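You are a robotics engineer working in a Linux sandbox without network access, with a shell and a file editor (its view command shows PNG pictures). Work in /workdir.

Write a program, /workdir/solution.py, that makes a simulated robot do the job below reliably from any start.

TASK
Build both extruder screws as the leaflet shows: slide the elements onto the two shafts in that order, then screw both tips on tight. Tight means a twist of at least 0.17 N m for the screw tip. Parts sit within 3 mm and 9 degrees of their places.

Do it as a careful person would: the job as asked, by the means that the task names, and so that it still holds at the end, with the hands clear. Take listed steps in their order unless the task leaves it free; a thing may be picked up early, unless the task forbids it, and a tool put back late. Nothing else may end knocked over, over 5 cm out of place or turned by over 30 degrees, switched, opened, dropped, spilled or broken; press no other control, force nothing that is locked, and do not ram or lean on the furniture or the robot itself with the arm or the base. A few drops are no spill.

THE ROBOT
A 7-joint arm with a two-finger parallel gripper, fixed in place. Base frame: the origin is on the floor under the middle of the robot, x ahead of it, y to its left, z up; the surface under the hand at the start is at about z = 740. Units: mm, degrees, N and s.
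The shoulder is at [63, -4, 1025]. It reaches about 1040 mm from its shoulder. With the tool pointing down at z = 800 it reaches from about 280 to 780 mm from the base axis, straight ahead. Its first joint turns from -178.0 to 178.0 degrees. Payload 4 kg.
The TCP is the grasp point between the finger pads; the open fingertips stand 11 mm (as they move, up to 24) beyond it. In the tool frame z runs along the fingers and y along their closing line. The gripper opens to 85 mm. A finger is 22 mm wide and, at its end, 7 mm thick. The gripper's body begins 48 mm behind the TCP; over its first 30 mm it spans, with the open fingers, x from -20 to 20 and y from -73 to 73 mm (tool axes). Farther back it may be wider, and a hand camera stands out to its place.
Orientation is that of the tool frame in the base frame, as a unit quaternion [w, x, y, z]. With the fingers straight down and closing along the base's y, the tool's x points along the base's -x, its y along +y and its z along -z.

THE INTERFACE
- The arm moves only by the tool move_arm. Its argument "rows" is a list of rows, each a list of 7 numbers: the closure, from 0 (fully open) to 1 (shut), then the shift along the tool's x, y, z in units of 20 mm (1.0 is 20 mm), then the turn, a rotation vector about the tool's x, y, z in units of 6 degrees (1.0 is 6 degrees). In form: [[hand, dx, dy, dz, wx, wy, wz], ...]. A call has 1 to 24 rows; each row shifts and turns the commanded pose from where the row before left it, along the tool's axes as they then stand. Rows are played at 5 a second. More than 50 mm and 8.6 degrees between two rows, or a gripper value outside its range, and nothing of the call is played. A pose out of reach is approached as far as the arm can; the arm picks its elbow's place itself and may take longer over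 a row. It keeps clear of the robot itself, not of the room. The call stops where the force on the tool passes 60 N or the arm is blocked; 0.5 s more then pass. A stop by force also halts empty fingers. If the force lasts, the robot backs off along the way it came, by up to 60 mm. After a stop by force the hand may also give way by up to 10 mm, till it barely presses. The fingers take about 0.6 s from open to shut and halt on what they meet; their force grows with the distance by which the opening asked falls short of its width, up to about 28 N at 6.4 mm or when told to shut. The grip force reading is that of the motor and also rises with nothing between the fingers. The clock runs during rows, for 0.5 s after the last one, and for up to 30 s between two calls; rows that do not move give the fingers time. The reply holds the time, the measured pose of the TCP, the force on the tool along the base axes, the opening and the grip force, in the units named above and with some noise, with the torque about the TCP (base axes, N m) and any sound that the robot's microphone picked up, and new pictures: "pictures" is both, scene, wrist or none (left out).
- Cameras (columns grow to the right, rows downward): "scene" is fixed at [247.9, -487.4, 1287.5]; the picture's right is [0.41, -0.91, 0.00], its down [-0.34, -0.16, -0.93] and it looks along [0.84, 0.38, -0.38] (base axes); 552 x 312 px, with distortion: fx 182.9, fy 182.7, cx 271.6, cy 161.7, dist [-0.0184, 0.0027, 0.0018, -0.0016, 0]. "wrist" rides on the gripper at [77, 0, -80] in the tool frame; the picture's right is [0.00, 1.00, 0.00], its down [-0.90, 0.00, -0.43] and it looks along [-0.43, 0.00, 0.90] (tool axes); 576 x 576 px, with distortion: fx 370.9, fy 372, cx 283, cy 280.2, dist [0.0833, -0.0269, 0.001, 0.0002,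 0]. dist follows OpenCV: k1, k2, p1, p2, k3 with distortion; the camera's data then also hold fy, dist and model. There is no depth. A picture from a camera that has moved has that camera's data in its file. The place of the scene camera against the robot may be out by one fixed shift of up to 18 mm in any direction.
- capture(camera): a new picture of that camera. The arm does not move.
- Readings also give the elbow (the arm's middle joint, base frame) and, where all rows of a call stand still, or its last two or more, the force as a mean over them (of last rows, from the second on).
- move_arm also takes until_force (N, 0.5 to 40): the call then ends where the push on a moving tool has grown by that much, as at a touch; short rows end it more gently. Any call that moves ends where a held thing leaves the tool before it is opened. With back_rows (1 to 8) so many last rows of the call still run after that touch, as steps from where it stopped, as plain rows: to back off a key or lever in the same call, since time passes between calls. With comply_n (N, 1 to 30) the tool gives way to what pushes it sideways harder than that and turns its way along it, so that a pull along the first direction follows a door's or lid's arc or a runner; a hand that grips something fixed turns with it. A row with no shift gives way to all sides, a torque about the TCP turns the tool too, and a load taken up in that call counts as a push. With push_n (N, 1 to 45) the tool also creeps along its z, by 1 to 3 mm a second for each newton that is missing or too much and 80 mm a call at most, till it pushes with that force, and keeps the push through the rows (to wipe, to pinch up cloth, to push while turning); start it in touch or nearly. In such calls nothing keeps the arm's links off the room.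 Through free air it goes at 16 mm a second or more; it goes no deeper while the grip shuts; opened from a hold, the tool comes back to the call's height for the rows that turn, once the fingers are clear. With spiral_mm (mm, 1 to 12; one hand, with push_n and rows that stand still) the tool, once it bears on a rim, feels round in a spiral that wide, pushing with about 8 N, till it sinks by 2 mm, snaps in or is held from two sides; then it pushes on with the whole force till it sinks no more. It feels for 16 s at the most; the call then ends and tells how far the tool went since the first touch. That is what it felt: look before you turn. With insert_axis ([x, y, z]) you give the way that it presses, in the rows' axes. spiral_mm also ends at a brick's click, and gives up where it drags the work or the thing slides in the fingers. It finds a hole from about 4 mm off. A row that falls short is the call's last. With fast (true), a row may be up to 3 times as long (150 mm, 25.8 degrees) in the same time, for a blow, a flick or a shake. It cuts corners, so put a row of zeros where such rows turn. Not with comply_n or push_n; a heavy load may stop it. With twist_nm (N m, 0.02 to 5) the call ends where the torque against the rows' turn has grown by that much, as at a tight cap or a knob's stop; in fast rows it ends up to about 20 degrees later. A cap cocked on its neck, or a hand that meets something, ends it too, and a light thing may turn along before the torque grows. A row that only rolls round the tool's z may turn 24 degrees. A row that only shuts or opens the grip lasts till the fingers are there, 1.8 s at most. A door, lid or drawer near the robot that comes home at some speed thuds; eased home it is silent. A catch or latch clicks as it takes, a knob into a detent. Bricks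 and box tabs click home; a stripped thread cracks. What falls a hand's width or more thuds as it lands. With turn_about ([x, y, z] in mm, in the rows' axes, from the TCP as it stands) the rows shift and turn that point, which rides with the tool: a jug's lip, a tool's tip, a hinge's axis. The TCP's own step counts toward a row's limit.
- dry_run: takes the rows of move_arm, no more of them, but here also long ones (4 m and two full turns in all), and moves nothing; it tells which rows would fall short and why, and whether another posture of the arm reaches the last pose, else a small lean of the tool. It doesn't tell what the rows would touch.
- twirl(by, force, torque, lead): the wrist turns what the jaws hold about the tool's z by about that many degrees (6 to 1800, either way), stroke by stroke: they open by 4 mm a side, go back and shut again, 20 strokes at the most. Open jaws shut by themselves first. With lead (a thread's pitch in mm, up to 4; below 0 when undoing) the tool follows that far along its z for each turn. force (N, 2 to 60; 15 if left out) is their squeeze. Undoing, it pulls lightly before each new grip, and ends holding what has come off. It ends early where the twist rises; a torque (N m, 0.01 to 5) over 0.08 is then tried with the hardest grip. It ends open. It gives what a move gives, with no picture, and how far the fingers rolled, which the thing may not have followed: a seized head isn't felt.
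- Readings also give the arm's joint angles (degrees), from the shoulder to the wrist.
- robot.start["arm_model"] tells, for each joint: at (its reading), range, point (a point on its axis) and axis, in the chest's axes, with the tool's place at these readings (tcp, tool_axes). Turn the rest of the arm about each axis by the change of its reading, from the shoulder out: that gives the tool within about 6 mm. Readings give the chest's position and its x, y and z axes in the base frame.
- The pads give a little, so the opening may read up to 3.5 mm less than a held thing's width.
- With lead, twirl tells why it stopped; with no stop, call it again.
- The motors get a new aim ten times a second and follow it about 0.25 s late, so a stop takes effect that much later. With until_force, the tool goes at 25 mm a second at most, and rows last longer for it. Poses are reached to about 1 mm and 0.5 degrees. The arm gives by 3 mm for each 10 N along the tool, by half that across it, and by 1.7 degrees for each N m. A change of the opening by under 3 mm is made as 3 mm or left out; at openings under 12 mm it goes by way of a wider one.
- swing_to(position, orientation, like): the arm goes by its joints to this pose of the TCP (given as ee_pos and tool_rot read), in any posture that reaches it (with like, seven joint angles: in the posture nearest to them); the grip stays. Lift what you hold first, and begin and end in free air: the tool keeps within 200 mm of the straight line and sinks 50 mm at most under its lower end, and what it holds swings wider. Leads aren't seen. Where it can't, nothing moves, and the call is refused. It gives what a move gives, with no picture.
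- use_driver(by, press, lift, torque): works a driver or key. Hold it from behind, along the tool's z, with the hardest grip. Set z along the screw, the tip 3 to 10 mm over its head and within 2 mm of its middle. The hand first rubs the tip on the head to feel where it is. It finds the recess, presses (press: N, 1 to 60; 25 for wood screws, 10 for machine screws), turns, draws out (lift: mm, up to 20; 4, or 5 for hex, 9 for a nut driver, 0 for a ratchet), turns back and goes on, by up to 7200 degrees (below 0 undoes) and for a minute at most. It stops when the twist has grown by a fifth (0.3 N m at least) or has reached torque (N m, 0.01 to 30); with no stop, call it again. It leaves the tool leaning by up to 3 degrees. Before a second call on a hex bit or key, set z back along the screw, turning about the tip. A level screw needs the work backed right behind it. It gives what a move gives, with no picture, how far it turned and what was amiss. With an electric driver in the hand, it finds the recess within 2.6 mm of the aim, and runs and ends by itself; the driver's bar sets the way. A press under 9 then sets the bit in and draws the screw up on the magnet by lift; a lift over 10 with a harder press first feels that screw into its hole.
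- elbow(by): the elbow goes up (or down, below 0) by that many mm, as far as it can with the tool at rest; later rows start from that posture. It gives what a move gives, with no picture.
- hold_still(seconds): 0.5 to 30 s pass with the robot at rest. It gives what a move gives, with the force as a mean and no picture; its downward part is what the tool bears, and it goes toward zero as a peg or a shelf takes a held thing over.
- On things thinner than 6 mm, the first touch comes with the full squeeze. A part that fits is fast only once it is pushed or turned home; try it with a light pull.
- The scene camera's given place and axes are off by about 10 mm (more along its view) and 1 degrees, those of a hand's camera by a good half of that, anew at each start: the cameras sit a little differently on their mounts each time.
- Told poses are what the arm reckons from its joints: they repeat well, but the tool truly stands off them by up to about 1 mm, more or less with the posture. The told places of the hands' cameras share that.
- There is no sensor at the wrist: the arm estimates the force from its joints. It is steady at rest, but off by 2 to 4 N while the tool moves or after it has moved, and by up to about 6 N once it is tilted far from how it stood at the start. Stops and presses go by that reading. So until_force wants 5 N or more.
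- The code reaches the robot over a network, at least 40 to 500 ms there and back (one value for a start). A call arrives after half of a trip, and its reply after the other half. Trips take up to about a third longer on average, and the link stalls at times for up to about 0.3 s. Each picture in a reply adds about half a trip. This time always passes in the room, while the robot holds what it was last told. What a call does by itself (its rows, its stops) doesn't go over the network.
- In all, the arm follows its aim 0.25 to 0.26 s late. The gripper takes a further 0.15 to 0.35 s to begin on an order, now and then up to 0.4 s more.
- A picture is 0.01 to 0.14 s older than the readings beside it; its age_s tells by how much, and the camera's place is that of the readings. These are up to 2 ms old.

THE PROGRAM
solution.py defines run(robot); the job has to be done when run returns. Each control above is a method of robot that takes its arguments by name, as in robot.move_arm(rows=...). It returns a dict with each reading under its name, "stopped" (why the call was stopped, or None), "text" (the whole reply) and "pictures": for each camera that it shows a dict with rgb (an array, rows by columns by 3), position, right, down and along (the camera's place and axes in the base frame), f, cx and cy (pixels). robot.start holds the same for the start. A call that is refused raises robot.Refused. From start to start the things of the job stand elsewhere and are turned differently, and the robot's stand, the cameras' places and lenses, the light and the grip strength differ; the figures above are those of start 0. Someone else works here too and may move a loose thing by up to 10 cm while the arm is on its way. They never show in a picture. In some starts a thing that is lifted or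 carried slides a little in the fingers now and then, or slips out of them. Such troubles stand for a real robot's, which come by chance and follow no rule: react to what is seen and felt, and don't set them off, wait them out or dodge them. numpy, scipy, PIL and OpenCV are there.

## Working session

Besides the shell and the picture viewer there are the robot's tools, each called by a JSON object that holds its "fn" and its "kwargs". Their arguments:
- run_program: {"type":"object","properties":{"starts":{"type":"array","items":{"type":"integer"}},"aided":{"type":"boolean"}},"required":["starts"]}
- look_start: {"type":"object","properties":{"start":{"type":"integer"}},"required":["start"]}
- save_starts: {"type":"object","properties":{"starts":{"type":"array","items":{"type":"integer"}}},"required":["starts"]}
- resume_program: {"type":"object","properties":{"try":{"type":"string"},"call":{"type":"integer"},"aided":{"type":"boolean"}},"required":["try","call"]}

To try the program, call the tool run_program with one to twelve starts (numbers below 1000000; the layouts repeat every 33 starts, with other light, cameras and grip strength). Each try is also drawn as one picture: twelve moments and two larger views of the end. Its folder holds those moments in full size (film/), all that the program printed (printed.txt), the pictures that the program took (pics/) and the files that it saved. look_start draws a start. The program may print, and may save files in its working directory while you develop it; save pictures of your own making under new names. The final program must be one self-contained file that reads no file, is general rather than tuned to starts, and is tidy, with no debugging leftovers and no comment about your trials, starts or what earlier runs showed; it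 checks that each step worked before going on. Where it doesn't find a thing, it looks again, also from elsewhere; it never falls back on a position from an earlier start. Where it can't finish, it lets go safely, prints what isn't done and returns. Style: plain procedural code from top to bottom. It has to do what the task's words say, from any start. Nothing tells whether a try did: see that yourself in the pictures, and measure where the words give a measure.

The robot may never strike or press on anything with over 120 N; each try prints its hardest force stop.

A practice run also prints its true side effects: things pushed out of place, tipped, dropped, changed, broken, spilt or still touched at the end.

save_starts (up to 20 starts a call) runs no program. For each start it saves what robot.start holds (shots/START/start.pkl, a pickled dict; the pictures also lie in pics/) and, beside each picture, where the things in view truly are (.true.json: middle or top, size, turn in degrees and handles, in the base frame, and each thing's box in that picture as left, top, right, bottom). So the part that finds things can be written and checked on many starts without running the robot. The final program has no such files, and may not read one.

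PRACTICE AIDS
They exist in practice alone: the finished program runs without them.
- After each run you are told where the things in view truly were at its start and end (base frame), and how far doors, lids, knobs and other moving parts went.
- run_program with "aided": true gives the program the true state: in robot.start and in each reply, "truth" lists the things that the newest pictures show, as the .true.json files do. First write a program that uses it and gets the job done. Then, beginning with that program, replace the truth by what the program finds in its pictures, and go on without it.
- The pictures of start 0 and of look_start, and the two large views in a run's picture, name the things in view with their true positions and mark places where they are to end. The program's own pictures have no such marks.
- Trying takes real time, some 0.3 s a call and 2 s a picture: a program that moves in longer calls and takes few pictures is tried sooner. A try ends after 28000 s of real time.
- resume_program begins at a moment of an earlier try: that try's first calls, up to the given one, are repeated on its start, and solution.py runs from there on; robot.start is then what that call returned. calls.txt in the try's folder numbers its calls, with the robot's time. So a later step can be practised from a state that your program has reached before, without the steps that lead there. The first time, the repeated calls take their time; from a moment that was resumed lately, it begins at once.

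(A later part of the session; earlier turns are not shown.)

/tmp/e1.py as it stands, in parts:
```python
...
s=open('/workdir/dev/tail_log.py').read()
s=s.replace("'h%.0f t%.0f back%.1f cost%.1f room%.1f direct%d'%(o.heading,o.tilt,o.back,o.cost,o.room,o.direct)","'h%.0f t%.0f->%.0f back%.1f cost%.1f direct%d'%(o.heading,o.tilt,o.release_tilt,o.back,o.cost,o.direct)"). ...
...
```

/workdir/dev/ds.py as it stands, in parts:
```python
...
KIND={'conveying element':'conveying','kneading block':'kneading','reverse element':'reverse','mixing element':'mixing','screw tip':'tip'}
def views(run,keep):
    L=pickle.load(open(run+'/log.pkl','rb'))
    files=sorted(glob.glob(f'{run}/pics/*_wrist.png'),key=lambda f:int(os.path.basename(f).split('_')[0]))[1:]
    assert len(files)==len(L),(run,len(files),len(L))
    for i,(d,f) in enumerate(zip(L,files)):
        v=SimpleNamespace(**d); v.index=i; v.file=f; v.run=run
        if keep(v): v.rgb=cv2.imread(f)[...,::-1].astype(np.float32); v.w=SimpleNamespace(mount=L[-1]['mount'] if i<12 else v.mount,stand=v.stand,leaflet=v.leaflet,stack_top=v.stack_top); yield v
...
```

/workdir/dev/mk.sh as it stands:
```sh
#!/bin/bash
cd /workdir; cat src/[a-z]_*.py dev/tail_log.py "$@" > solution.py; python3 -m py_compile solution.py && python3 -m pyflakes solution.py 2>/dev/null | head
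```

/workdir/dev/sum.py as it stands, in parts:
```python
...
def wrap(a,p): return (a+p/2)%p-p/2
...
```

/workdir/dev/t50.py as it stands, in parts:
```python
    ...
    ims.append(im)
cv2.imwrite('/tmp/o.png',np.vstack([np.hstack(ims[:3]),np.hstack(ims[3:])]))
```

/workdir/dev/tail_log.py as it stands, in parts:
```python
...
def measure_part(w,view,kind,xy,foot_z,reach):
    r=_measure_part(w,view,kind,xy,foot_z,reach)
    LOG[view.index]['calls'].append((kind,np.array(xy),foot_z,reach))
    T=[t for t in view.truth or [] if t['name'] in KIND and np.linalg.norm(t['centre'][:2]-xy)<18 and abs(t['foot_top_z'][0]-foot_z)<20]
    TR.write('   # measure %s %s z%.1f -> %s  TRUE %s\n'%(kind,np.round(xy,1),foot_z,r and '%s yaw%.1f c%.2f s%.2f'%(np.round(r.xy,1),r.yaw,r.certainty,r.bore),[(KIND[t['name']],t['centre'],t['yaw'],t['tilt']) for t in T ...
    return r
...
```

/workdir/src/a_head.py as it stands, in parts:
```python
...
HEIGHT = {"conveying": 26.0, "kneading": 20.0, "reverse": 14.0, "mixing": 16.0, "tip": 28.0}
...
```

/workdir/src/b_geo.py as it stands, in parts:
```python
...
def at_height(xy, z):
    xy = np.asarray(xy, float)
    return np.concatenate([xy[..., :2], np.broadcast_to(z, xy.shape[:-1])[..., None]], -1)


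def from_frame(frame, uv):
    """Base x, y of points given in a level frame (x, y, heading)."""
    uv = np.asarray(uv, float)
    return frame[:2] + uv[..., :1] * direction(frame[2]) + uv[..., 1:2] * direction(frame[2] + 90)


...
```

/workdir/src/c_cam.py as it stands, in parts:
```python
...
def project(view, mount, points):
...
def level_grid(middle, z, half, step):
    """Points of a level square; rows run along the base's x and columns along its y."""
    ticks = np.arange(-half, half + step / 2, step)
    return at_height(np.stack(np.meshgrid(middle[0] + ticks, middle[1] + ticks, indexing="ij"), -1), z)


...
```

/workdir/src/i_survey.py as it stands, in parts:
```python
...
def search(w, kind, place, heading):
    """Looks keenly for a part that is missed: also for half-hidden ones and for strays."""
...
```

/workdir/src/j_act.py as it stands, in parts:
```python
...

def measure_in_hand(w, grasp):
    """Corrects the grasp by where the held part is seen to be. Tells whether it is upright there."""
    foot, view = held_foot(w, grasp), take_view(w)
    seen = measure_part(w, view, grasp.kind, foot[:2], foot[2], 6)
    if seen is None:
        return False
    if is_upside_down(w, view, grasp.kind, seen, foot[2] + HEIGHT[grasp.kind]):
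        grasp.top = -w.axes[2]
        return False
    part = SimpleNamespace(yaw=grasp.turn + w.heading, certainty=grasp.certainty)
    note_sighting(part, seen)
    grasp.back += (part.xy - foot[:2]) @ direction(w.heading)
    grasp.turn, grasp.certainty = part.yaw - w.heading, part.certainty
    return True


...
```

{"fn": "run_program", "kwargs": {"starts": [198,201,203,204,206,207,209,210,212,213,215,216], "aided": true}}

```text
start 198: the program ran to its end; ended at 888 s after 424 calls; force stops 0; side effects: none; picture: runs/042_start198/film.png
truly, at the start (base frame, mm): conveying element middle [577.0, 146.0, 753.0], turned -73.0 degrees; kneading block middle [509.0, 79.0, 750.0], turned 66.0 degrees; reverse element middle [558.0, 296.0, 747.0], turned 42.0 degrees; conveying element middle [617.0, 392.0, 753.0], turned 20.0 degrees; mixing element middle [772.0, 278.0, 748.0], turned -178.0 degrees; kneading block middle [715.0, 39.0, 750.0], turned -53.0 degrees; conveying element middle [658.0, 181.0, 753.0], turned -160.0 degrees; conveying element middle [758.0, -195.0, 753.0], turned -96.0 degrees; kneading block middle [712.0, -46.0, 750.0], turned 178.0 degrees; reverse element middle [612.0, -364.0, 747.0], turned 12.0 degrees; conveying element middle [682.0, -113.0, 753.0], turned 168.0 degrees; mixing element middle [455.0, -29.0, 748.0], turned -31.0 degrees; kneading block middle [513.0, -117.0, 750.0], turned -150.0 degrees; conveying element middle [695.0, -184.0, 753.0], turned -19.0 degrees; screw tip middle [722.0, 174.0, 754.0], turned -36.0 degrees; screw tip middle [419.0, -172.0, 754.0], turned 140.0 degrees
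truly, at the end (base frame, mm): conveying element middle [590.0, 45.0, 911.0], turned -96.0 degrees; kneading block middle [590.0, -45.0, 888.0], turned 87.0 degrees; reverse element middle [590.0, 45.0, 829.0], turned -92.0 degrees; conveying element middle [590.0, -45.0, 849.0], turned 88.0 degrees; mixing element middle [590.0, 45.0, 870.0], turned 147.0 degrees; kneading block middle [590.0, 45.0, 812.0], turned -91.0 degrees; conveying element middle [590.0, -45.0, 911.0], turned 86.0 degrees; conveying element middle [590.0, -45.0, 789.0], turned -90.0 degrees; kneading block middle [590.0, -45.0, 812.0], turned -91.0 degrees; reverse element middle [590.0, -45.0, 829.0], turned 88.0 degrees; conveying element middle [590.0, 45.0, 849.0], turned 86.0 degrees; mixing element middle [590.0, -45.0, 870.0], turned 87.0 degrees; kneading block middle [590.0, 45.0, 888.0], turned 86.0 degrees; conveying element middle [590.0, 45.0, 789.0], turned -91.0 degrees; screw tip middle [590.0, -45.0, 938.0], turned 0.0 degrees; screw tip middle [590.0, 45.0, 938.0], turned -126.0 degrees
Both screws are built and their tips are tight.

start 201: the program ran to its end; ended at 904 s after 434 calls; force stops 0; side effects: none; picture: runs/042_start201/film.png
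truly, at the start (base frame, mm): conveying element middle [619.0, 262.0, 753.0], turned -70.0 degrees; kneading block middle [461.0, -158.0, 750.0], turned -96.0 degrees; reverse element middle [535.0, 254.0, 747.0], turned 29.0 degrees; conveying element middle [677.0, 137.0, 753.0], turned 88.0 degrees; mixing element middle [476.0, -86.0, 748.0], turned -45.0 degrees; kneading block middle [741.0, 277.0, 750.0], turned 44.0 degrees; conveying element middle [460.0, 113.0, 753.0], turned -131.0 degrees; conveying element middle [698.0, 24.0, 753.0], turned 100.0 degrees; kneading block middle [413.0, -1.0, 750.0], turned 40.0 degrees; reverse element middle [509.0, 167.0, 747.0], turned -175.0 degrees; conveying element middle [624.0, -258.0, 753.0], turned 139.0 degrees; mixing element middle [560.0, -144.0, 748.0], turned -54.0 degrees; kneading block middle [688.0, -176.0, 750.0], turned 162.0 degrees; conveying element middle [685.0, -31.0, 753.0], turned 139.0 degrees; screw tip middle [572.0, 335.0, 754.0], turned -92.0 degrees; screw tip middle [626.0, -57.0, 754.0], turned -168.0 degrees
truly, at the end (base frame, mm): conveying element middle [590.0, 95.0, 789.0], turned -91.0 degrees; kneading block middle [590.0, 95.0, 888.0], turned -93.0 degrees; reverse element middle [590.0, 95.0, 829.0], turned -92.0 degrees; conveying element middle [590.0, 95.0, 911.0], turned 86.0 degrees; mixing element middle [590.0, 95.0, 870.0], turned -153.0 degrees; kneading block middle [590.0, 5.0, 812.0], turned 89.0 degrees; conveying element middle [590.0, 5.0, 911.0], turned 86.0 degrees; conveying element middle [590.0, 5.0, 789.0], turned 90.0 degrees; kneading block middle [590.0, 5.0, 888.0], turned -94.0 degrees; reverse element middle [590.0, 5.0, 829.0], turned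 -92.0 degrees; conveying element middle [590.0, 5.0, 849.0], turned -92.0 degrees; mixing element middle [590.0, 5.0, 870.0], turned -31.0 degrees; kneading block middle [590.0, 95.0, 812.0], turned 89.0 degrees; conveying element middle [590.0, 95.0, 849.0], turned 89.0 degrees; screw tip middle [590.0, 95.0, 938.0], turned -44.0 degrees; screw tip middle [590.0, 5.0, 938.0], turned -26.0 degrees
Both screws are built and their tips are tight.

start 203: the program ran to its end; ended at 943 s after 420 calls; force stops 0; side effects: none; picture: runs/042_start203/film.png
truly, at the start (base frame, mm): conveying element middle [542.0, 368.0, 753.0], turned -86.0 degrees; kneading block middle [689.0, 11.0, 750.0], turned 175.0 degrees; reverse element middle [697.0, 289.0, 747.0], turned -129.0 degrees; conveying element middle [467.0, 140.0, 753.0], turned -38.0 degrees; mixing element middle [616.0, 281.0, 748.0], turned 28.0 degrees; kneading block middle [712.0, 224.0, 750.0], turned -43.0 degrees; conveying element middle [604.0, 417.0, 753.0], turned 80.0 degrees; conveying element middle [425.0, -60.0, 753.0], turned 144.0 degrees; kneading block middle [524.0, -41.0, 750.0], turned 21.0 degrees; reverse element middle [602.0, 9.0, 747.0], turned -151.0 degrees; conveying element middle [635.0, 353.0, 753.0], turned 95.0 degrees; mixing element middle [642.0, -144.0, 748.0], turned -65.0 degrees; kneading block middle [679.0, -235.0, 750.0], turned -127.0 degrees; conveying element middle [686.0, 88.0, 753.0], turned 116.0 degrees; screw tip middle [491.0, 341.0, 754.0], turned 18.0 degrees; screw tip middle [413.0, 132.0, 754.0], turned 58.0 degrees
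truly, at the end (base frame, mm): conveying element middle [590.0, 195.0, 911.0], turned -94.0 degrees; kneading block middle [590.0, 195.0, 888.0], turned 86.0 degrees; reverse element middle [590.0, 195.0, 829.0], turned 88.0 degrees; conveying element middle [590.0, 105.0, 911.0], turned -94.0 degrees; mixing element middle [590.0, 105.0, 870.0], turned 147.0 degrees; kneading block middle [590.0, 195.0, 812.0], turned -91.0 degrees; conveying element middle [590.0, 195.0, 789.0], turned 89.0 degrees; conveying element middle [590.0, 105.0, 849.0], turned -92.0 degrees; kneading block middle [590.0, 105.0, 888.0], turned -93.0 degrees; reverse element middle [590.0, 105.0, 829.0], turned -91.0 degrees; conveying element middle [590.0, 105.0, 789.0], turned 90.0 degrees; mixing element middle [590.0, 195.0, 870.0], turned -34.0 degrees; kneading block middle [590.0, 105.0, 812.0], turned -91.0 degrees; conveying element middle [590.0, 195.0, 849.0], turned 87.0 degrees; screw tip middle [590.0, 195.0, 938.0], turned 66.0 degrees; screw tip middle [590.0, 105.0, 938.0], turned 115.0 degrees
Both screws are built and their tips are tight.

start 204: the program ran to its end; ended at 890 s after 416 calls; force stops 0; side effects: none; picture: runs/042_start204/film.png
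truly, at the start (base frame, mm): conveying element middle [671.0, 189.0, 753.0], turned -165.0 degrees; kneading block middle [744.0, 3.0, 750.0], turned 8.0 degrees; reverse element middle [482.0, 12.0, 747.0], turned 26.0 degrees; conveying element middle [593.0, 254.0, 753.0], turned 4.0 degrees; mixing element middle [741.0, 180.0, 748.0], turned 91.0 degrees; kneading block middle [730.0, 286.0, 750.0], turned 167.0 degrees; conveying element middle [697.0, 360.0, 753.0], turned 108.0 degrees; conveying element middle [564.0, -166.0, 753.0], turned -86.0 degrees; kneading block middle [658.0, -190.0, 750.0], turned -106.0 degrees; reverse element middle [549.0, 20.0, 747.0], turned -62.0 degrees; conveying element middle [403.0, -317.0, 753.0], turned -36.0 degrees; mixing element middle [814.0, -138.0, 748.0], turned 142.0 degrees; kneading block middle [560.0, -96.0, 750.0], turned 93.0 degrees; conveying element middle [479.0, -319.0, 753.0], turned 129.0 degrees; screw tip middle [638.0, 135.0, 754.0], turned 157.0 degrees; screw tip middle [592.0, -232.0, 754.0], turned -20.0 degrees
truly, at the end (base frame, mm): conveying element middle [640.0, -5.0, 789.0], turned 88.0 degrees; kneading block middle [640.0, -5.0, 812.0], turned -94.0 degrees; reverse element middle [640.0, -95.0, 829.0], turned 88.0 degrees; conveying element middle [640.0, -95.0, 849.0], turned 88.0 degrees; mixing element middle [640.0, -95.0, 870.0], turned 147.0 degrees; kneading block middle [640.0, -95.0, 812.0], turned -93.0 degrees; conveying element middle [640.0, -5.0, 849.0], turned 87.0 degrees; conveying element middle [640.0, -95.0, 911.0], turned -94.0 degrees; kneading block middle [640.0, -5.0, 888.0], turned -93.0 degrees; reverse element middle [640.0, -5.0, 829.0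], turned -92.0 degrees; conveying element middle [640.0, -5.0, 911.0], turned -95.0 degrees; mixing element middle [640.0, -5.0, 870.0], turned 87.0 degrees; kneading block middle [640.0, -95.0, 888.0], turned 86.0 degrees; conveying element middle [640.0, -95.0, 789.0], turned -91.0 degrees; screw tip middle [640.0, -95.0, 938.0], turned -156.0 degrees; screw tip middle [640.0, -5.0, 938.0], turned 56.0 degrees
Both screws are built and their tips are tight.

start 206: the program ran to its end; ended at 966 s after 442 calls; force stops 0; side effects: none; picture: runs/042_start206/film.png
truly, at the start (base frame, mm): conveying element middle [492.0, 45.0, 753.0], turned -118.0 degrees; kneading block middle [520.0, 144.0, 750.0], turned 142.0 degrees; reverse element middle [574.0, 224.0, 747.0], turned 69.0 degrees; conveying element middle [382.0, 207.0, 753.0], turned 170.0 degrees; mixing element middle [683.0, 158.0, 748.0], turned 17.0 degrees; kneading block middle [560.0, 362.0, 750.0], turned 15.0 degrees; conveying element middle [557.0, -195.0, 753.0], turned 178.0 degrees; conveying element middle [511.0, -248.0, 753.0], turned 124.0 degrees; kneading block middle [495.0, -38.0, 750.0], turned -14.0 degrees; reverse element middle [540.0, -115.0, 747.0], turned -160.0 degrees; conveying element middle [507.0, -332.0, 753.0], turned -154.0 degrees; mixing element middle [725.0, 70.0, 748.0], turned -26.0 degrees; kneading block middle [715.0, -260.0, 750.0], turned 155.0 degrees; conveying element middle [643.0, -172.0, 753.0], turned -28.0 degrees; screw tip middle [712.0, -47.0, 754.0], turned 80.0 degrees; screw tip middle [661.0, -17.0, 754.0], turned 43.0 degrees
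truly, at the end (base frame, mm): conveying element middle [590.0, 45.0, 849.0], turned -92.0 degrees; kneading block middle [590.0, -45.0, 888.0], turned 86.0 degrees; reverse element middle [590.0, 45.0, 829.0], turned 87.0 degrees; conveying element middle [590.0, -45.0, 911.0], turned -94.0 degrees; mixing element middle [590.0, -45.0, 870.0], turned 87.0 degrees; kneading block middle [590.0, -45.0, 812.0], turned 89.0 degrees; conveying element middle [590.0, -45.0, 849.0], turned -92.0 degrees; conveying element middle [590.0, 45.0, 789.0], turned 89.0 degrees; kneading block middle [590.0, 45.0, 812.0], turned -90.0 degrees; reverse element middle [590.0, -45.0, 829.0], turned -92.0 degrees; conveying element middle [590.0, -45.0, 789.0], turned -90.0 degrees; mixing element middle [590.0, 45.0, 870.0], turned -34.0 degrees; kneading block middle [590.0, 45.0, 888.0], turned 86.0 degrees; conveying element middle [590.0, 45.0, 911.0], turned -95.0 degrees; screw tip middle [590.0, -45.0, 938.0], turned 144.0 degrees; screw tip middle [590.0, 45.0, 938.0], turned 128.0 degrees
Both screws are built and their tips are tight.

start 207: the program ran to its end; ended at 900 s after 435 calls; force stops 0; side effects: none; picture: runs/042_start207/film.png
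truly, at the start (base frame, mm): conveying element middle [637.0, 181.0, 753.0], turned 159.0 degrees; kneading block middle [541.0, -211.0, 750.0], turned 51.0 degrees; reverse element middle [663.0, 98.0, 747.0], turned 79.0 degrees; conveying element middle [487.0, 42.0, 753.0], turned -162.0 degrees; mixing element middle [540.0, -12.0, 748.0], turned -61.0 degrees; kneading block middle [495.0, 213.0, 750.0], turned 102.0 degrees; conveying element middle [717.0, 127.0, 753.0], turned 156.0 degrees; conveying element middle [727.0, -212.0, 753.0], turned 178.0 degrees; kneading block middle [743.0, -40.0, 750.0], turned -152.0 degrees; reverse element middle [776.0, 44.0, 747.0], turned -49.0 degrees; conveying element middle [573.0, 40.0, 753.0], turned 177.0 degrees; mixing element middle [797.0, -95.0, 748.0], turned -154.0 degrees; kneading block middle [649.0, -186.0, 750.0], turned -147.0 degrees; conveying element middle [684.0, -410.0, 753.0], turned 50.0 degrees; screw tip middle [743.0, 336.0, 754.0], turned -151.0 degrees; screw tip middle [794.0, -274.0, 754.0], turned 5.0 degrees
truly, at the end (base frame, mm): conveying element middle [640.0, -5.0, 789.0], turned 89.0 degrees; kneading block middle [640.0, -95.0, 888.0], turned 86.0 degrees; reverse element middle [640.0, -95.0, 829.0], turned 88.0 degrees; conveying element middle [640.0, -5.0, 911.0], turned 85.0 degrees; mixing element middle [640.0, -95.0, 870.0], turned -93.0 degrees; kneading block middle [640.0, -5.0, 812.0], turned 88.0 degrees; conveying element middle [640.0, -95.0, 849.0], turned -93.0 degrees; conveying element middle [640.0, -5.0, 849.0], turned 86.0 degrees; kneading block middle [640.0, -5.0, 888.0], turned 86.0 degrees; reverse element middle [640.0, -5.0, 829.0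], turned -93.0 degrees; conveying element middle [640.0, -95.0, 911.0], turned -95.0 degrees; mixing element middle [640.0, -5.0, 870.0], turned -154.0 degrees; kneading block middle [640.0, -95.0, 812.0], turned -92.0 degrees; conveying element middle [640.0, -95.0, 789.0], turned 89.0 degrees; screw tip middle [640.0, -95.0, 938.0], turned -144.0 degrees; screw tip middle [640.0, -5.0, 938.0], turned 31.0 degrees
Both screws are built and their tips are tight.

start 209: the program ran to its end; ended at 930 s after 421 calls; force stops 0; side effects: none; picture: runs/042_start209/film.png
truly, at the start (base frame, mm): conveying element middle [731.0, -5.0, 753.0], turned -97.0 degrees; kneading block middle [491.0, -27.0, 750.0], turned -146.0 degrees; reverse element middle [734.0, 162.0, 747.0], turned -131.0 degrees; conveying element middle [568.0, 285.0, 753.0], turned 90.0 degrees; mixing element middle [495.0, 36.0, 748.0], turned -29.0 degrees; kneading block middle [594.0, 203.0, 750.0], turned -85.0 degrees; conveying element middle [677.0, 147.0, 753.0], turned -77.0 degrees; conveying element middle [543.0, -250.0, 753.0], turned 98.0 degrees; kneading block middle [756.0, -126.0, 750.0], turned -142.0 degrees; reverse element middle [620.0, -154.0, 747.0], turned -175.0 degrees; conveying element middle [632.0, 276.0, 753.0], turned 79.0 degrees; mixing element middle [553.0, -200.0, 748.0], turned 101.0 degrees; kneading block middle [732.0, -241.0, 750.0], turned -61.0 degrees; conveying element middle [691.0, -153.0, 753.0], turned -117.0 degrees; screw tip middle [733.0, 54.0, 754.0], turned 122.0 degrees; screw tip middle [629.0, -266.0, 754.0], turned -179.0 degrees
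truly, at the end (base frame, mm): conveying element middle [590.0, 45.0, 789.0], turned -91.0 degrees; kneading block middle [590.0, -45.0, 888.0], turned 87.0 degrees; reverse element middle [590.0, -45.0, 829.0], turned -92.0 degrees; conveying element middle [590.0, -45.0, 911.0], turned 86.0 degrees; mixing element middle [590.0, -45.0, 870.0], turned 88.0 degrees; kneading block middle [590.0, 45.0, 812.0], turned -91.0 degrees; conveying element middle [590.0, 45.0, 849.0], turned -92.0 degrees; conveying element middle [590.0, 45.0, 911.0], turned 86.0 degrees; kneading block middle [590.0, 45.0, 888.0], turned -93.0 degrees; reverse element middle [590.0, 45.0, 829.0], turned 89.0 degrees; conveying element middle [590.0, -45.0, 789.0], turned 90.0 degrees; mixing element middle [590.0, 45.0, 870.0], turned 148.0 degrees; kneading block middle [590.0, -45.0, 812.0], turned 90.0 degrees; conveying element middle [590.0, -45.0, 849.0], turned -92.0 degrees; screw tip middle [590.0, -45.0, 938.0], turned -178.0 degrees; screw tip middle [590.0, 45.0, 938.0], turned -82.0 degrees
Both screws are built and their tips are tight.

start 210: the program ran to its end; ended at 1119 s after 449 calls; force stops 0; side effects: none; picture: runs/042_start210/film.png
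truly, at the start (base frame, mm): conveying element middle [693.0, -69.0, 753.0], turned -100.0 degrees; kneading block middle [476.0, 251.0, 750.0], turned 68.0 degrees; reverse element middle [363.0, 228.0, 747.0], turned 78.0 degrees; conveying element middle [574.0, 199.0, 753.0], turned -100.0 degrees; mixing element middle [432.0, 3.0, 748.0], turned 68.0 degrees; kneading block middle [634.0, 133.0, 750.0], turned -165.0 degrees; conveying element middle [460.0, 88.0, 753.0], turned -121.0 degrees; conveying element middle [574.0, -331.0, 753.0], turned 175.0 degrees; kneading block middle [388.0, 61.0, 750.0], turned -171.0 degrees; reverse element middle [397.0, -144.0, 747.0], turned -129.0 degrees; conveying element middle [608.0, -251.0, 753.0], turned -69.0 degrees; mixing element middle [692.0, 100.0, 748.0], turned -112.0 degrees; kneading block middle [506.0, -289.0, 750.0], turned 62.0 degrees; conveying element middle [611.0, -32.0, 753.0], turned -37.0 degrees; screw tip middle [434.0, -53.0, 754.0], turned 45.0 degrees; screw tip middle [444.0, -407.0, 754.0], turned 86.0 degrees
truly, at the end (base frame, mm): conveying element middle [540.0, 45.0, 849.0], turned 89.0 degrees; kneading block middle [540.0, -45.0, 812.0], turned 88.0 degrees; reverse element middle [540.0, 45.0, 829.0], turned -91.0 degrees; conveying element middle [540.0, -45.0, 789.0], turned -92.0 degrees; mixing element middle [540.0, -45.0, 870.0], turned 26.0 degrees; kneading block middle [540.0, 45.0, 812.0], turned 89.0 degrees; conveying element middle [540.0, 45.0, 911.0], turned -93.0 degrees; conveying element middle [540.0, -45.0, 849.0], turned -92.0 degrees; kneading block middle [540.0, -45.0, 888.0], turned -94.0 degrees; reverse element middle [540.0, -45.0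, 829.0], turned -92.0 degrees; conveying element middle [540.0, 45.0, 789.0], turned -91.0 degrees; mixing element middle [540.0, 45.0, 870.0], turned 147.0 degrees; kneading block middle [540.0, 45.0, 888.0], turned 87.0 degrees; conveying element middle [540.0, -45.0, 911.0], turned 86.0 degrees; screw tip middle [540.0, 45.0, 938.0], turned 168.0 degrees; screw tip middle [540.0, -45.0, 938.0], turned -177.0 degrees
Both screws are built and their tips are tight.

start 212: the program ran to its end; ended at 1036 s after 494 calls; force stops 0; side effects: none; picture: runs/042_start212/film.png
truly, at the start (base frame, mm): conveying element middle [492.0, 148.0, 753.0], turned 89.0 degrees; kneading block middle [682.0, 215.0, 750.0], turned 92.0 degrees; reverse element middle [757.0, 177.0, 747.0], turned -81.0 degrees; conveying element middle [606.0, 142.0, 753.0], turned 8.0 degrees; mixing element middle [524.0, -72.0, 748.0], turned -156.0 degrees; kneading block middle [533.0, 292.0, 750.0], turned -89.0 degrees; conveying element middle [477.0, 47.0, 753.0], turned 175.0 degrees; conveying element middle [549.0, -133.0, 753.0], turned -164.0 degrees; kneading block middle [785.0, -211.0, 750.0], turned 68.0 degrees; reverse element middle [508.0, -9.0, 747.0], turned -77.0 degrees; conveying element middle [536.0, -244.0, 753.0], turned 55.0 degrees; mixing element middle [755.0, -52.0, 748.0], turned 85.0 degrees; kneading block middle [814.0, -269.0, 750.0], turned 15.0 degrees; conveying element middle [668.0, -154.0, 753.0], turned -135.0 degrees; screw tip middle [748.0, 81.0, 754.0], turned -130.0 degrees; screw tip middle [704.0, -228.0, 754.0], turned 133.0 degrees
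truly, at the end (base frame, mm): conveying element middle [640.0, -45.0, 849.0], turned 88.0 degrees; kneading block middle [640.0, 45.0, 812.0], turned 88.0 degrees; reverse element middle [640.0, 45.0, 829.0], turned -91.0 degrees; conveying element middle [640.0, -45.0, 911.0], turned 86.0 degrees; mixing element middle [640.0, -45.0, 870.0], turned -93.0 degrees; kneading block middle [640.0, -45.0, 812.0], turned -91.0 degrees; conveying element middle [640.0, 45.0, 849.0], turned 87.0 degrees; conveying element middle [640.0, 45.0, 911.0], turned 86.0 degrees; kneading block middle [640.0, 45.0, 888.0], turned 87.0 degrees; reverse element middle [640.0, -45.0, 829.0], turned -92.0 degrees; conveying element middle [640.0, 45.0, 789.0], turned 89.0 degrees; mixing element middle [640.0, 45.0, 870.0], turned -33.0 degrees; kneading block middle [640.0, -45.0, 888.0], turned 86.0 degrees; conveying element middle [640.0, -45.0, 789.0], turned -90.0 degrees; screw tip middle [640.0, -45.0, 938.0], turned 13.0 degrees; screw tip middle [640.0, 45.0, 938.0], turned -46.0 degrees
Both screws are built and their tips are tight.

start 213: the program ran to its end; ended at 968 s after 411 calls; force stops 0; side effects: none; picture: runs/042_start213/film.png
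truly, at the start (base frame, mm): conveying element middle [570.0, -3.0, 753.0], turned -141.0 degrees; kneading block middle [611.0, 101.0, 750.0], turned -116.0 degrees; reverse element middle [676.0, 208.0, 747.0], turned 46.0 degrees; conveying element middle [462.0, 246.0, 753.0], turned -143.0 degrees; mixing element middle [636.0, 284.0, 748.0], turned 142.0 degrees; kneading block middle [758.0, 161.0, 750.0], turned -68.0 degrees; conveying element middle [837.0, 18.0, 753.0], turned 60.0 degrees; conveying element middle [687.0, -328.0, 753.0], turned -105.0 degrees; kneading block middle [616.0, -184.0, 750.0], turned 100.0 degrees; reverse element middle [626.0, -25.0, 747.0], turned -62.0 degrees; conveying element middle [828.0, -162.0, 753.0], turned 106.0 degrees; mixing element middle [734.0, -181.0, 748.0], turned -127.0 degrees; kneading block middle [633.0, -250.0, 750.0], turned -166.0 degrees; conveying element middle [774.0, -21.0, 753.0], turned -129.0 degrees; screw tip middle [635.0, -128.0, 754.0], turned 164.0 degrees; screw tip middle [546.0, -238.0, 754.0], turned 3.0 degrees
truly, at the end (base frame, mm): conveying element middle [690.0, 45.0, 789.0], turned 89.0 degrees; kneading block middle [690.0, -45.0, 888.0], turned -92.0 degrees; reverse element middle [690.0, 45.0, 829.0], turned -92.0 degrees; conveying element middle [690.0, -45.0, 789.0], turned -90.0 degrees; mixing element middle [690.0, -45.0, 870.0], turned 88.0 degrees; kneading block middle [690.0, 45.0, 888.0], turned -94.0 degrees; conveying element middle [690.0, 45.0, 911.0], turned 86.0 degrees; conveying element middle [690.0, -45.0, 849.0], turned -91.0 degrees; kneading block middle [690.0, 45.0, 812.0], turned 89.0 degrees; reverse element middle [690.0,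 -45.0, 829.0], turned -92.0 degrees; conveying element middle [690.0, 45.0, 849.0], turned 88.0 degrees; mixing element middle [690.0, 45.0, 870.0], turned 146.0 degrees; kneading block middle [690.0, -45.0, 812.0], turned -91.0 degrees; conveying element middle [690.0, -45.0, 911.0], turned -94.0 degrees; screw tip middle [690.0, -45.0, 938.0], turned -57.0 degrees; screw tip middle [690.0, 45.0, 938.0], turned 112.0 degrees
Both screws are built and their tips are tight.

start 215: the program ran to its end; ended at 1083 s after 506 calls; force stops 0; side effects: none; picture: runs/042_start215/film.png
truly, at the start (base frame, mm): conveying element middle [459.0, 408.0, 753.0], turned 54.0 degrees; kneading block middle [450.0, 115.0, 750.0], turned 112.0 degrees; reverse element middle [544.0, 420.0, 747.0], turned -165.0 degrees; conveying element middle [589.0, 314.0, 753.0], turned -105.0 degrees; mixing element middle [668.0, -18.0, 748.0], turned -138.0 degrees; kneading block middle [687.0, 69.0, 750.0], turned -15.0 degrees; conveying element middle [422.0, 272.0, 753.0], turned -87.0 degrees; conveying element middle [612.0, 193.0, 753.0], turned 96.0 degrees; kneading block middle [590.0, -154.0, 750.0], turned 135.0 degrees; reverse element middle [515.0, -100.0, 747.0], turned -124.0 degrees; conveying element middle [616.0, 99.0, 753.0], turned 166.0 degrees; mixing element middle [426.0, -59.0, 748.0], turned 164.0 degrees; kneading block middle [350.0, 40.0, 750.0], turned 51.0 degrees; conveying element middle [535.0, -320.0, 753.0], turned 141.0 degrees; screw tip middle [644.0, 261.0, 754.0], turned -92.0 degrees; screw tip middle [371.0, -169.0, 754.0], turned 118.0 degrees
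truly, at the end (base frame, mm): conveying element middle [540.0, 5.0, 849.0], turned 88.0 degrees; kneading block middle [540.0, 95.0, 888.0], turned 85.0 degrees; reverse element middle [540.0, 5.0, 829.0], turned -91.0 degrees; conveying element middle [540.0, 95.0, 789.0], turned -92.0 degrees; mixing element middle [540.0, 5.0, 870.0], turned -32.0 degrees; kneading block middle [540.0, 95.0, 812.0], turned -92.0 degrees; conveying element middle [540.0, 5.0, 789.0], turned 90.0 degrees; conveying element middle [540.0, 95.0, 849.0], turned 87.0 degrees; kneading block middle [540.0, 5.0, 812.0], turned -91.0 degrees; reverse element middle [540.0, 95.0, 829.0], turned 87.0 degrees; conveying element middle [540.0, 5.0, 911.0], turned 87.0 degrees; mixing element middle [540.0, 95.0, 870.0], turned -149.0 degrees; kneading block middle [540.0, 5.0, 888.0], turned -93.0 degrees; conveying element middle [540.0, 95.0, 911.0], turned 87.0 degrees; screw tip middle [540.0, 95.0, 938.0], turned -41.0 degrees; screw tip middle [540.0, 5.0, 938.0], turned -137.0 degrees
Both screws are built and their tips are tight.

start 216: the program ran to its end; ended at 897 s after 412 calls; force stops 0; side effects: none; picture: runs/042_start216/film.png
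truly, at the start (base frame, mm): conveying element middle [767.0, 214.0, 753.0], turned 127.0 degrees; kneading block middle [493.0, -109.0, 750.0], turned 17.0 degrees; reverse element middle [741.0, -106.0, 747.0], turned 134.0 degrees; conveying element middle [639.0, 106.0, 753.0], turned 90.0 degrees; mixing element middle [476.0, 48.0, 748.0], turned -99.0 degrees; kneading block middle [498.0, -20.0, 750.0], turned -153.0 degrees; conveying element middle [688.0, 171.0, 753.0], turned 135.0 degrees; conveying element middle [680.0, -191.0, 753.0], turned -36.0 degrees; kneading block middle [602.0, -432.0, 750.0], turned 140.0 degrees; reverse element middle [547.0, -249.0, 747.0], turned -41.0 degrees; conveying element middle [762.0, 21.0, 753.0], turned 64.0 degrees; mixing element middle [702.0, -316.0, 748.0], turned 108.0 degrees; kneading block middle [547.0, -156.0, 750.0], turned 24.0 degrees; conveying element middle [494.0, -365.0, 753.0], turned 1.0 degrees; screw tip middle [514.0, 254.0, 754.0], turned -70.0 degrees; screw tip middle [445.0, -217.0, 754.0], turned 134.0 degrees
truly, at the end (base frame, mm): conveying element middle [640.0, -5.0, 849.0], turned 88.0 degrees; kneading block middle [640.0, -95.0, 812.0], turned 90.0 degrees; reverse element middle [640.0, -95.0, 829.0], turned -92.0 degrees; conveying element middle [640.0, -5.0, 911.0], turned 86.0 degrees; mixing element middle [640.0, -5.0, 870.0], turned 148.0 degrees; kneading block middle [640.0, -5.0, 812.0], turned 89.0 degrees; conveying element middle [640.0, -95.0, 789.0], turned 90.0 degrees; conveying element middle [640.0, -95.0, 911.0], turned -93.0 degrees; kneading block middle [640.0, -95.0, 888.0], turned 87.0 degrees; reverse element middle [640.0, -5.0, 829.0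], turned -92.0 degrees; conveying element middle [640.0, -5.0, 789.0], turned 90.0 degrees; mixing element middle [640.0, -95.0, 870.0], turned -152.0 degrees; kneading block middle [640.0, -5.0, 888.0], turned -93.0 degrees; conveying element middle [640.0, -95.0, 849.0], turned 88.0 degrees; screw tip middle [640.0, -5.0, 938.0], turned -30.0 degrees; screw tip middle [640.0, -95.0, 938.0], turned -136.0 degrees
Both screws are built and their tips are tight.
```

```bash
cd /workdir && python3 dev/sum.py 'runs/042_*'; cat > dev/t53.py <<'E'
import re,glob,numpy as np,collections
D=collections.defaultdict(list)
for f in sorted(glob.glob('runs/04[1-9]_*/trace.txt')):
    for l in open(f):
        m=re.search(r'# slide_down True seat(\d+) foot\[(.*?)\]',l)
        if m: D[int(m[1])].append(float(m[2].split()[2])-int(m[1]))
for k in sorted(D): print(k,len(D[k]),np.percentile(D[k],[0,50,90,100]).round())
E
python3 dev/t53.py
```

```text
042_start198 pickNone 1 indirect 1 aside 1 search 0 thud 0 spiral 0 pickstop 0 slideF 0 twists 0 offs 0 unreach 0 top ['951.0', '950.9'] tw 2 j6min 5 Fmax 6.0 grip 40.7 
042_start201 pickNone 1 indirect 1 aside 1 search 0 thud 0 spiral 1 pickstop 0 slideF 0 twists 0 offs 0 unreach 0 top ['950.9', '951.0'] tw 2 j6min -2 Fmax 6.6 grip 27.8 
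042_start203 pickNone 1 indirect 0 aside 0 search 0 thud 0 spiral 0 pickstop 0 slideF 0 twists 0 offs 0 unreach 0 top ['951.0', '951.0'] tw 3 j6min 12 Fmax 7.8 grip 40.7 
042_start204 pickNone 0 indirect 0 aside 0 search 1 thud 1 spiral 0 pickstop 0 slideF 0 twists 0 offs 0 unreach 0 top ['951.1', '951.1'] tw 2 j6min 6 Fmax 7.2 grip 31.6 [(206, 'r', -1, '0.41', '180')]
042_start206 pickNone 1 indirect 0 aside 0 search 2 thud 2 spiral 1 pickstop 0 slideF 0 twists 1 offs 0 unreach 0 top ['951.4', '951.3'] tw 2 j6min -7 Fmax 7.0 grip 39.7 
042_start207 pickNone 0 indirect 2 aside 2 search 0 thud 0 spiral 1 pickstop 0 slideF 0 twists 0 offs 0 unreach 0 top ['951.1', '951.6'] tw 2 j6min -12 Fmax 7.5 grip 39.9 
042_start209 pickNone 0 indirect 1 aside 1 search 0 thud 0 spiral 0 pickstop 0 slideF 0 twists 0 offs 0 unreach 0 top ['951.2', '951.2'] tw 2 j6min 1 Fmax 8.4 grip 21.65 
042_start210 pickNone 0 indirect 2 aside 0 search 3 thud 1 spiral 0 pickstop 0 slideF 0 twists 0 offs 0 unreach 0 top ['951.9', '951.6'] tw 3 j6min -16 Fmax 12.0 grip 30.8 [(237, 'c', 0, '0.43', '179'), (477, 'c', 0, '0.44', '180')]
042_start212 pickNone 0 indirect 4 aside 4 search 2 thud 0 spiral 0 pickstop 0 slideF 0 twists 2 offs 0 unreach 0 top ['951.2', '951.0'] tw 2 j6min 6 Fmax 7.4 grip 41.7 
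042_start213 pickNone 3 indirect 0 aside 0 search 0 thud 0 spiral 0 pickstop 0 slideF 0 twists 0 offs 0 unreach 0 top ['951.3', '951.3'] tw 2 j6min -6 Fmax 8.3 grip 21.9 
042_start215 pickNone 1 indirect 4 aside 5 search 2 thud 2 spiral 0 pickstop 0 slideF 0 twists 0 offs 0 unreach 0 top ['950.9', '950.8'] tw 2 j6min 2 Fmax 9.4 grip 23.7 [(93, 'c', 0, '0.42', '180'), (444, 'k', 61, '0.01', '180')]
042_start216 pickNone 0 indirect 0 aside 0 search 0 thud 0 spiral 0 pickstop 0 slideF 0 twists 0 offs 0 unreach 0 top ['951.1', '951.1'] tw 2 j6min -1 Fmax 6.8 grip 31.85 
776 48 [59. 60. 61. 62.]
802 48 [33. 34. 34. 35.]
822 48 [13. 14. 15. 16.]
836 48 [-1.  0.  1. 26.]
862 48 [-2.  0.  1.  1.]
878 48 [-3.  0.  1.  3.]
898 48 [-1.  0.  1.  3.]
```

```bash
cd /workdir && cat > dev/t54.py <<'E'
import sys; sys.path.insert(0,'dev')
from ds import *
rows=[]
for run in ['runs/042_start210','runs/042_start215','runs/042_start204','runs/041_start109']:
    got={}
    for v in views(run,lambda v:v.calls and v.tag[0]=='measure_in_hand'):
        kind,xy,z,_=v.calls[0]
        T=[t for t in v.truth if t['name'] in KIND and np.linalg.norm(np.array(t['centre'])-v.tcp)<45]
        if not T or kind not in('conveying','reverse'): continue
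        t=T[0]; s=measure_part(v.w,v,kind,xy,z,6)
        g=level_grid((0,0),0,18,0.125)[...,:2]; fr=np.array([*s.xy,v.heading+180])
        pts=at_height(from_frame(fr,g),z+HEIGHT[kind])
        im=cv2.remap(v.rgb,*np.moveaxis(project(v,v.w.mount,pts).astype(np.float32),-1,0),cv2.INTER_CUBIC)
        im=np.clip(255*(np.clip(im,0,255)/255)**0.7,0,255)[...,::-1].astype(np.uint8).copy()
        cv2.putText(im,'%s tilt%d rel%d'%(kind[0],t['tilt'],wrap(t['yaw']-v.heading,180)),(2,14),0,0.5,(0,0,255),1)
        got.setdefault(kind,[]).append((t['tilt'],im))
    k='reverse' if '204' in run else 'conveying'
    L=sorted(got[k],key=lambda x:-x[0]); ims=[x[1] for x in L][:5]
    ims+=[np.zeros_like(ims[0])]*(5-len(ims)); rows.append(np.hstack(ims))
cv2.imwrite('/tmp/o.png',np.vstack(rows))
E
python3 dev/t54.py
```

```text
(no output)
```

View /tmp/o.png

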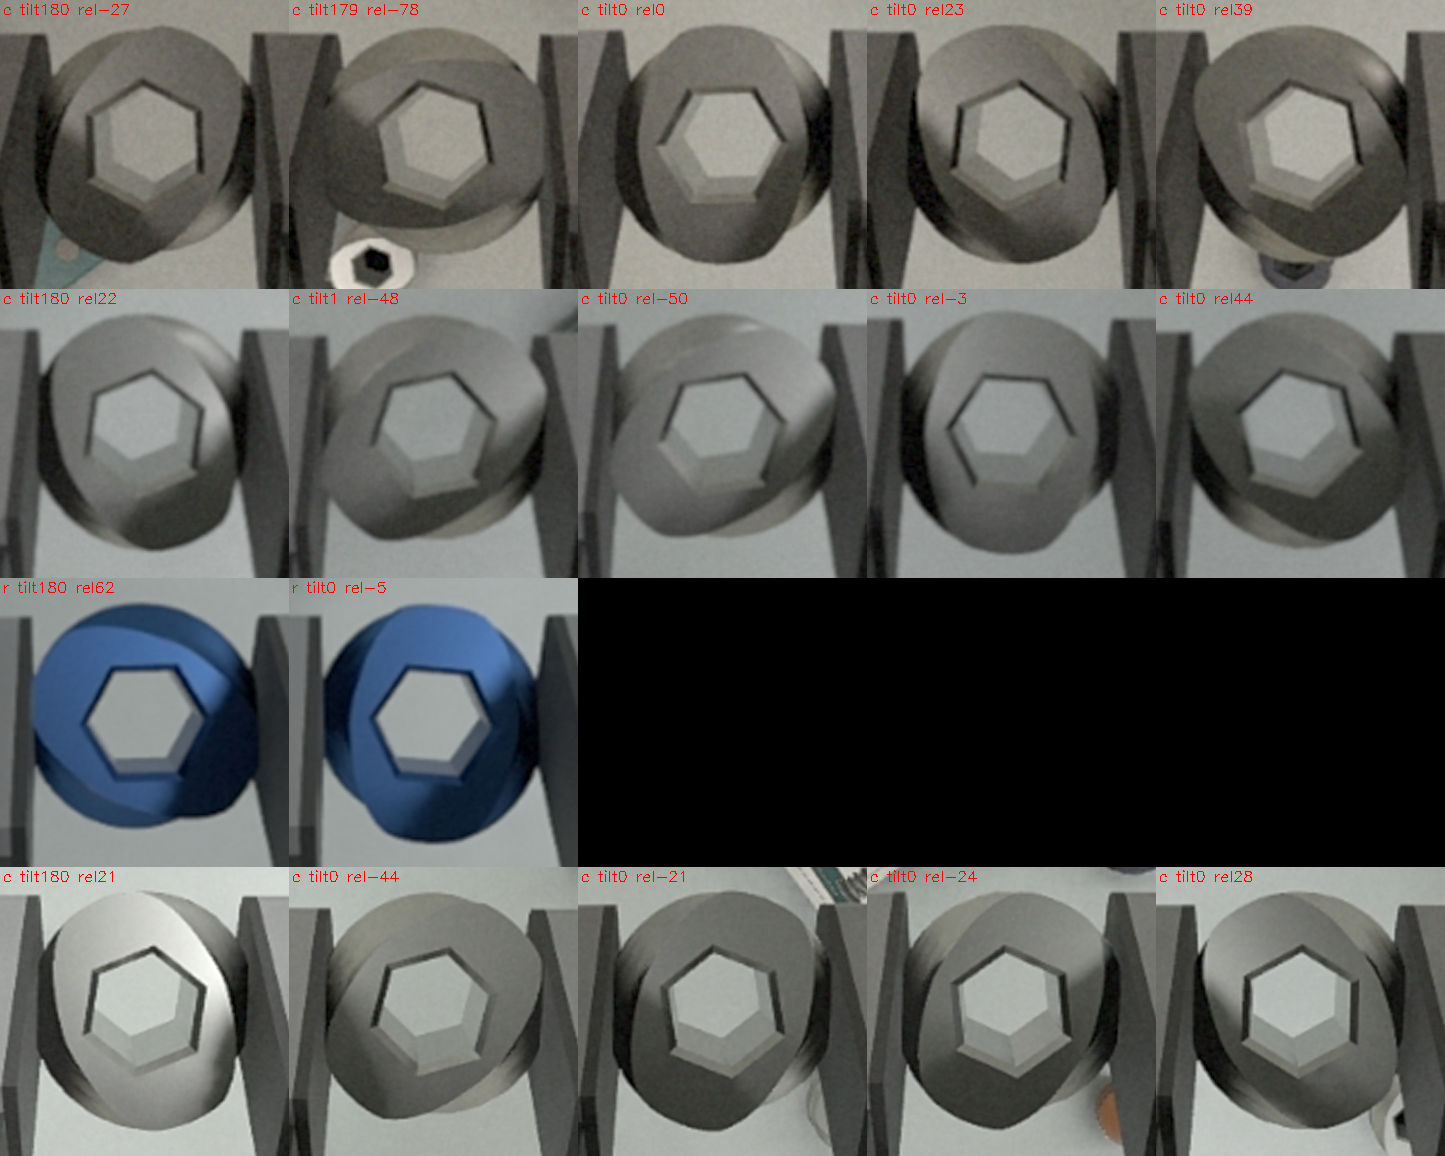

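```bash
cd /workdir && dev/mk.sh dev/e_drop.py
```

```text
(no output)
```

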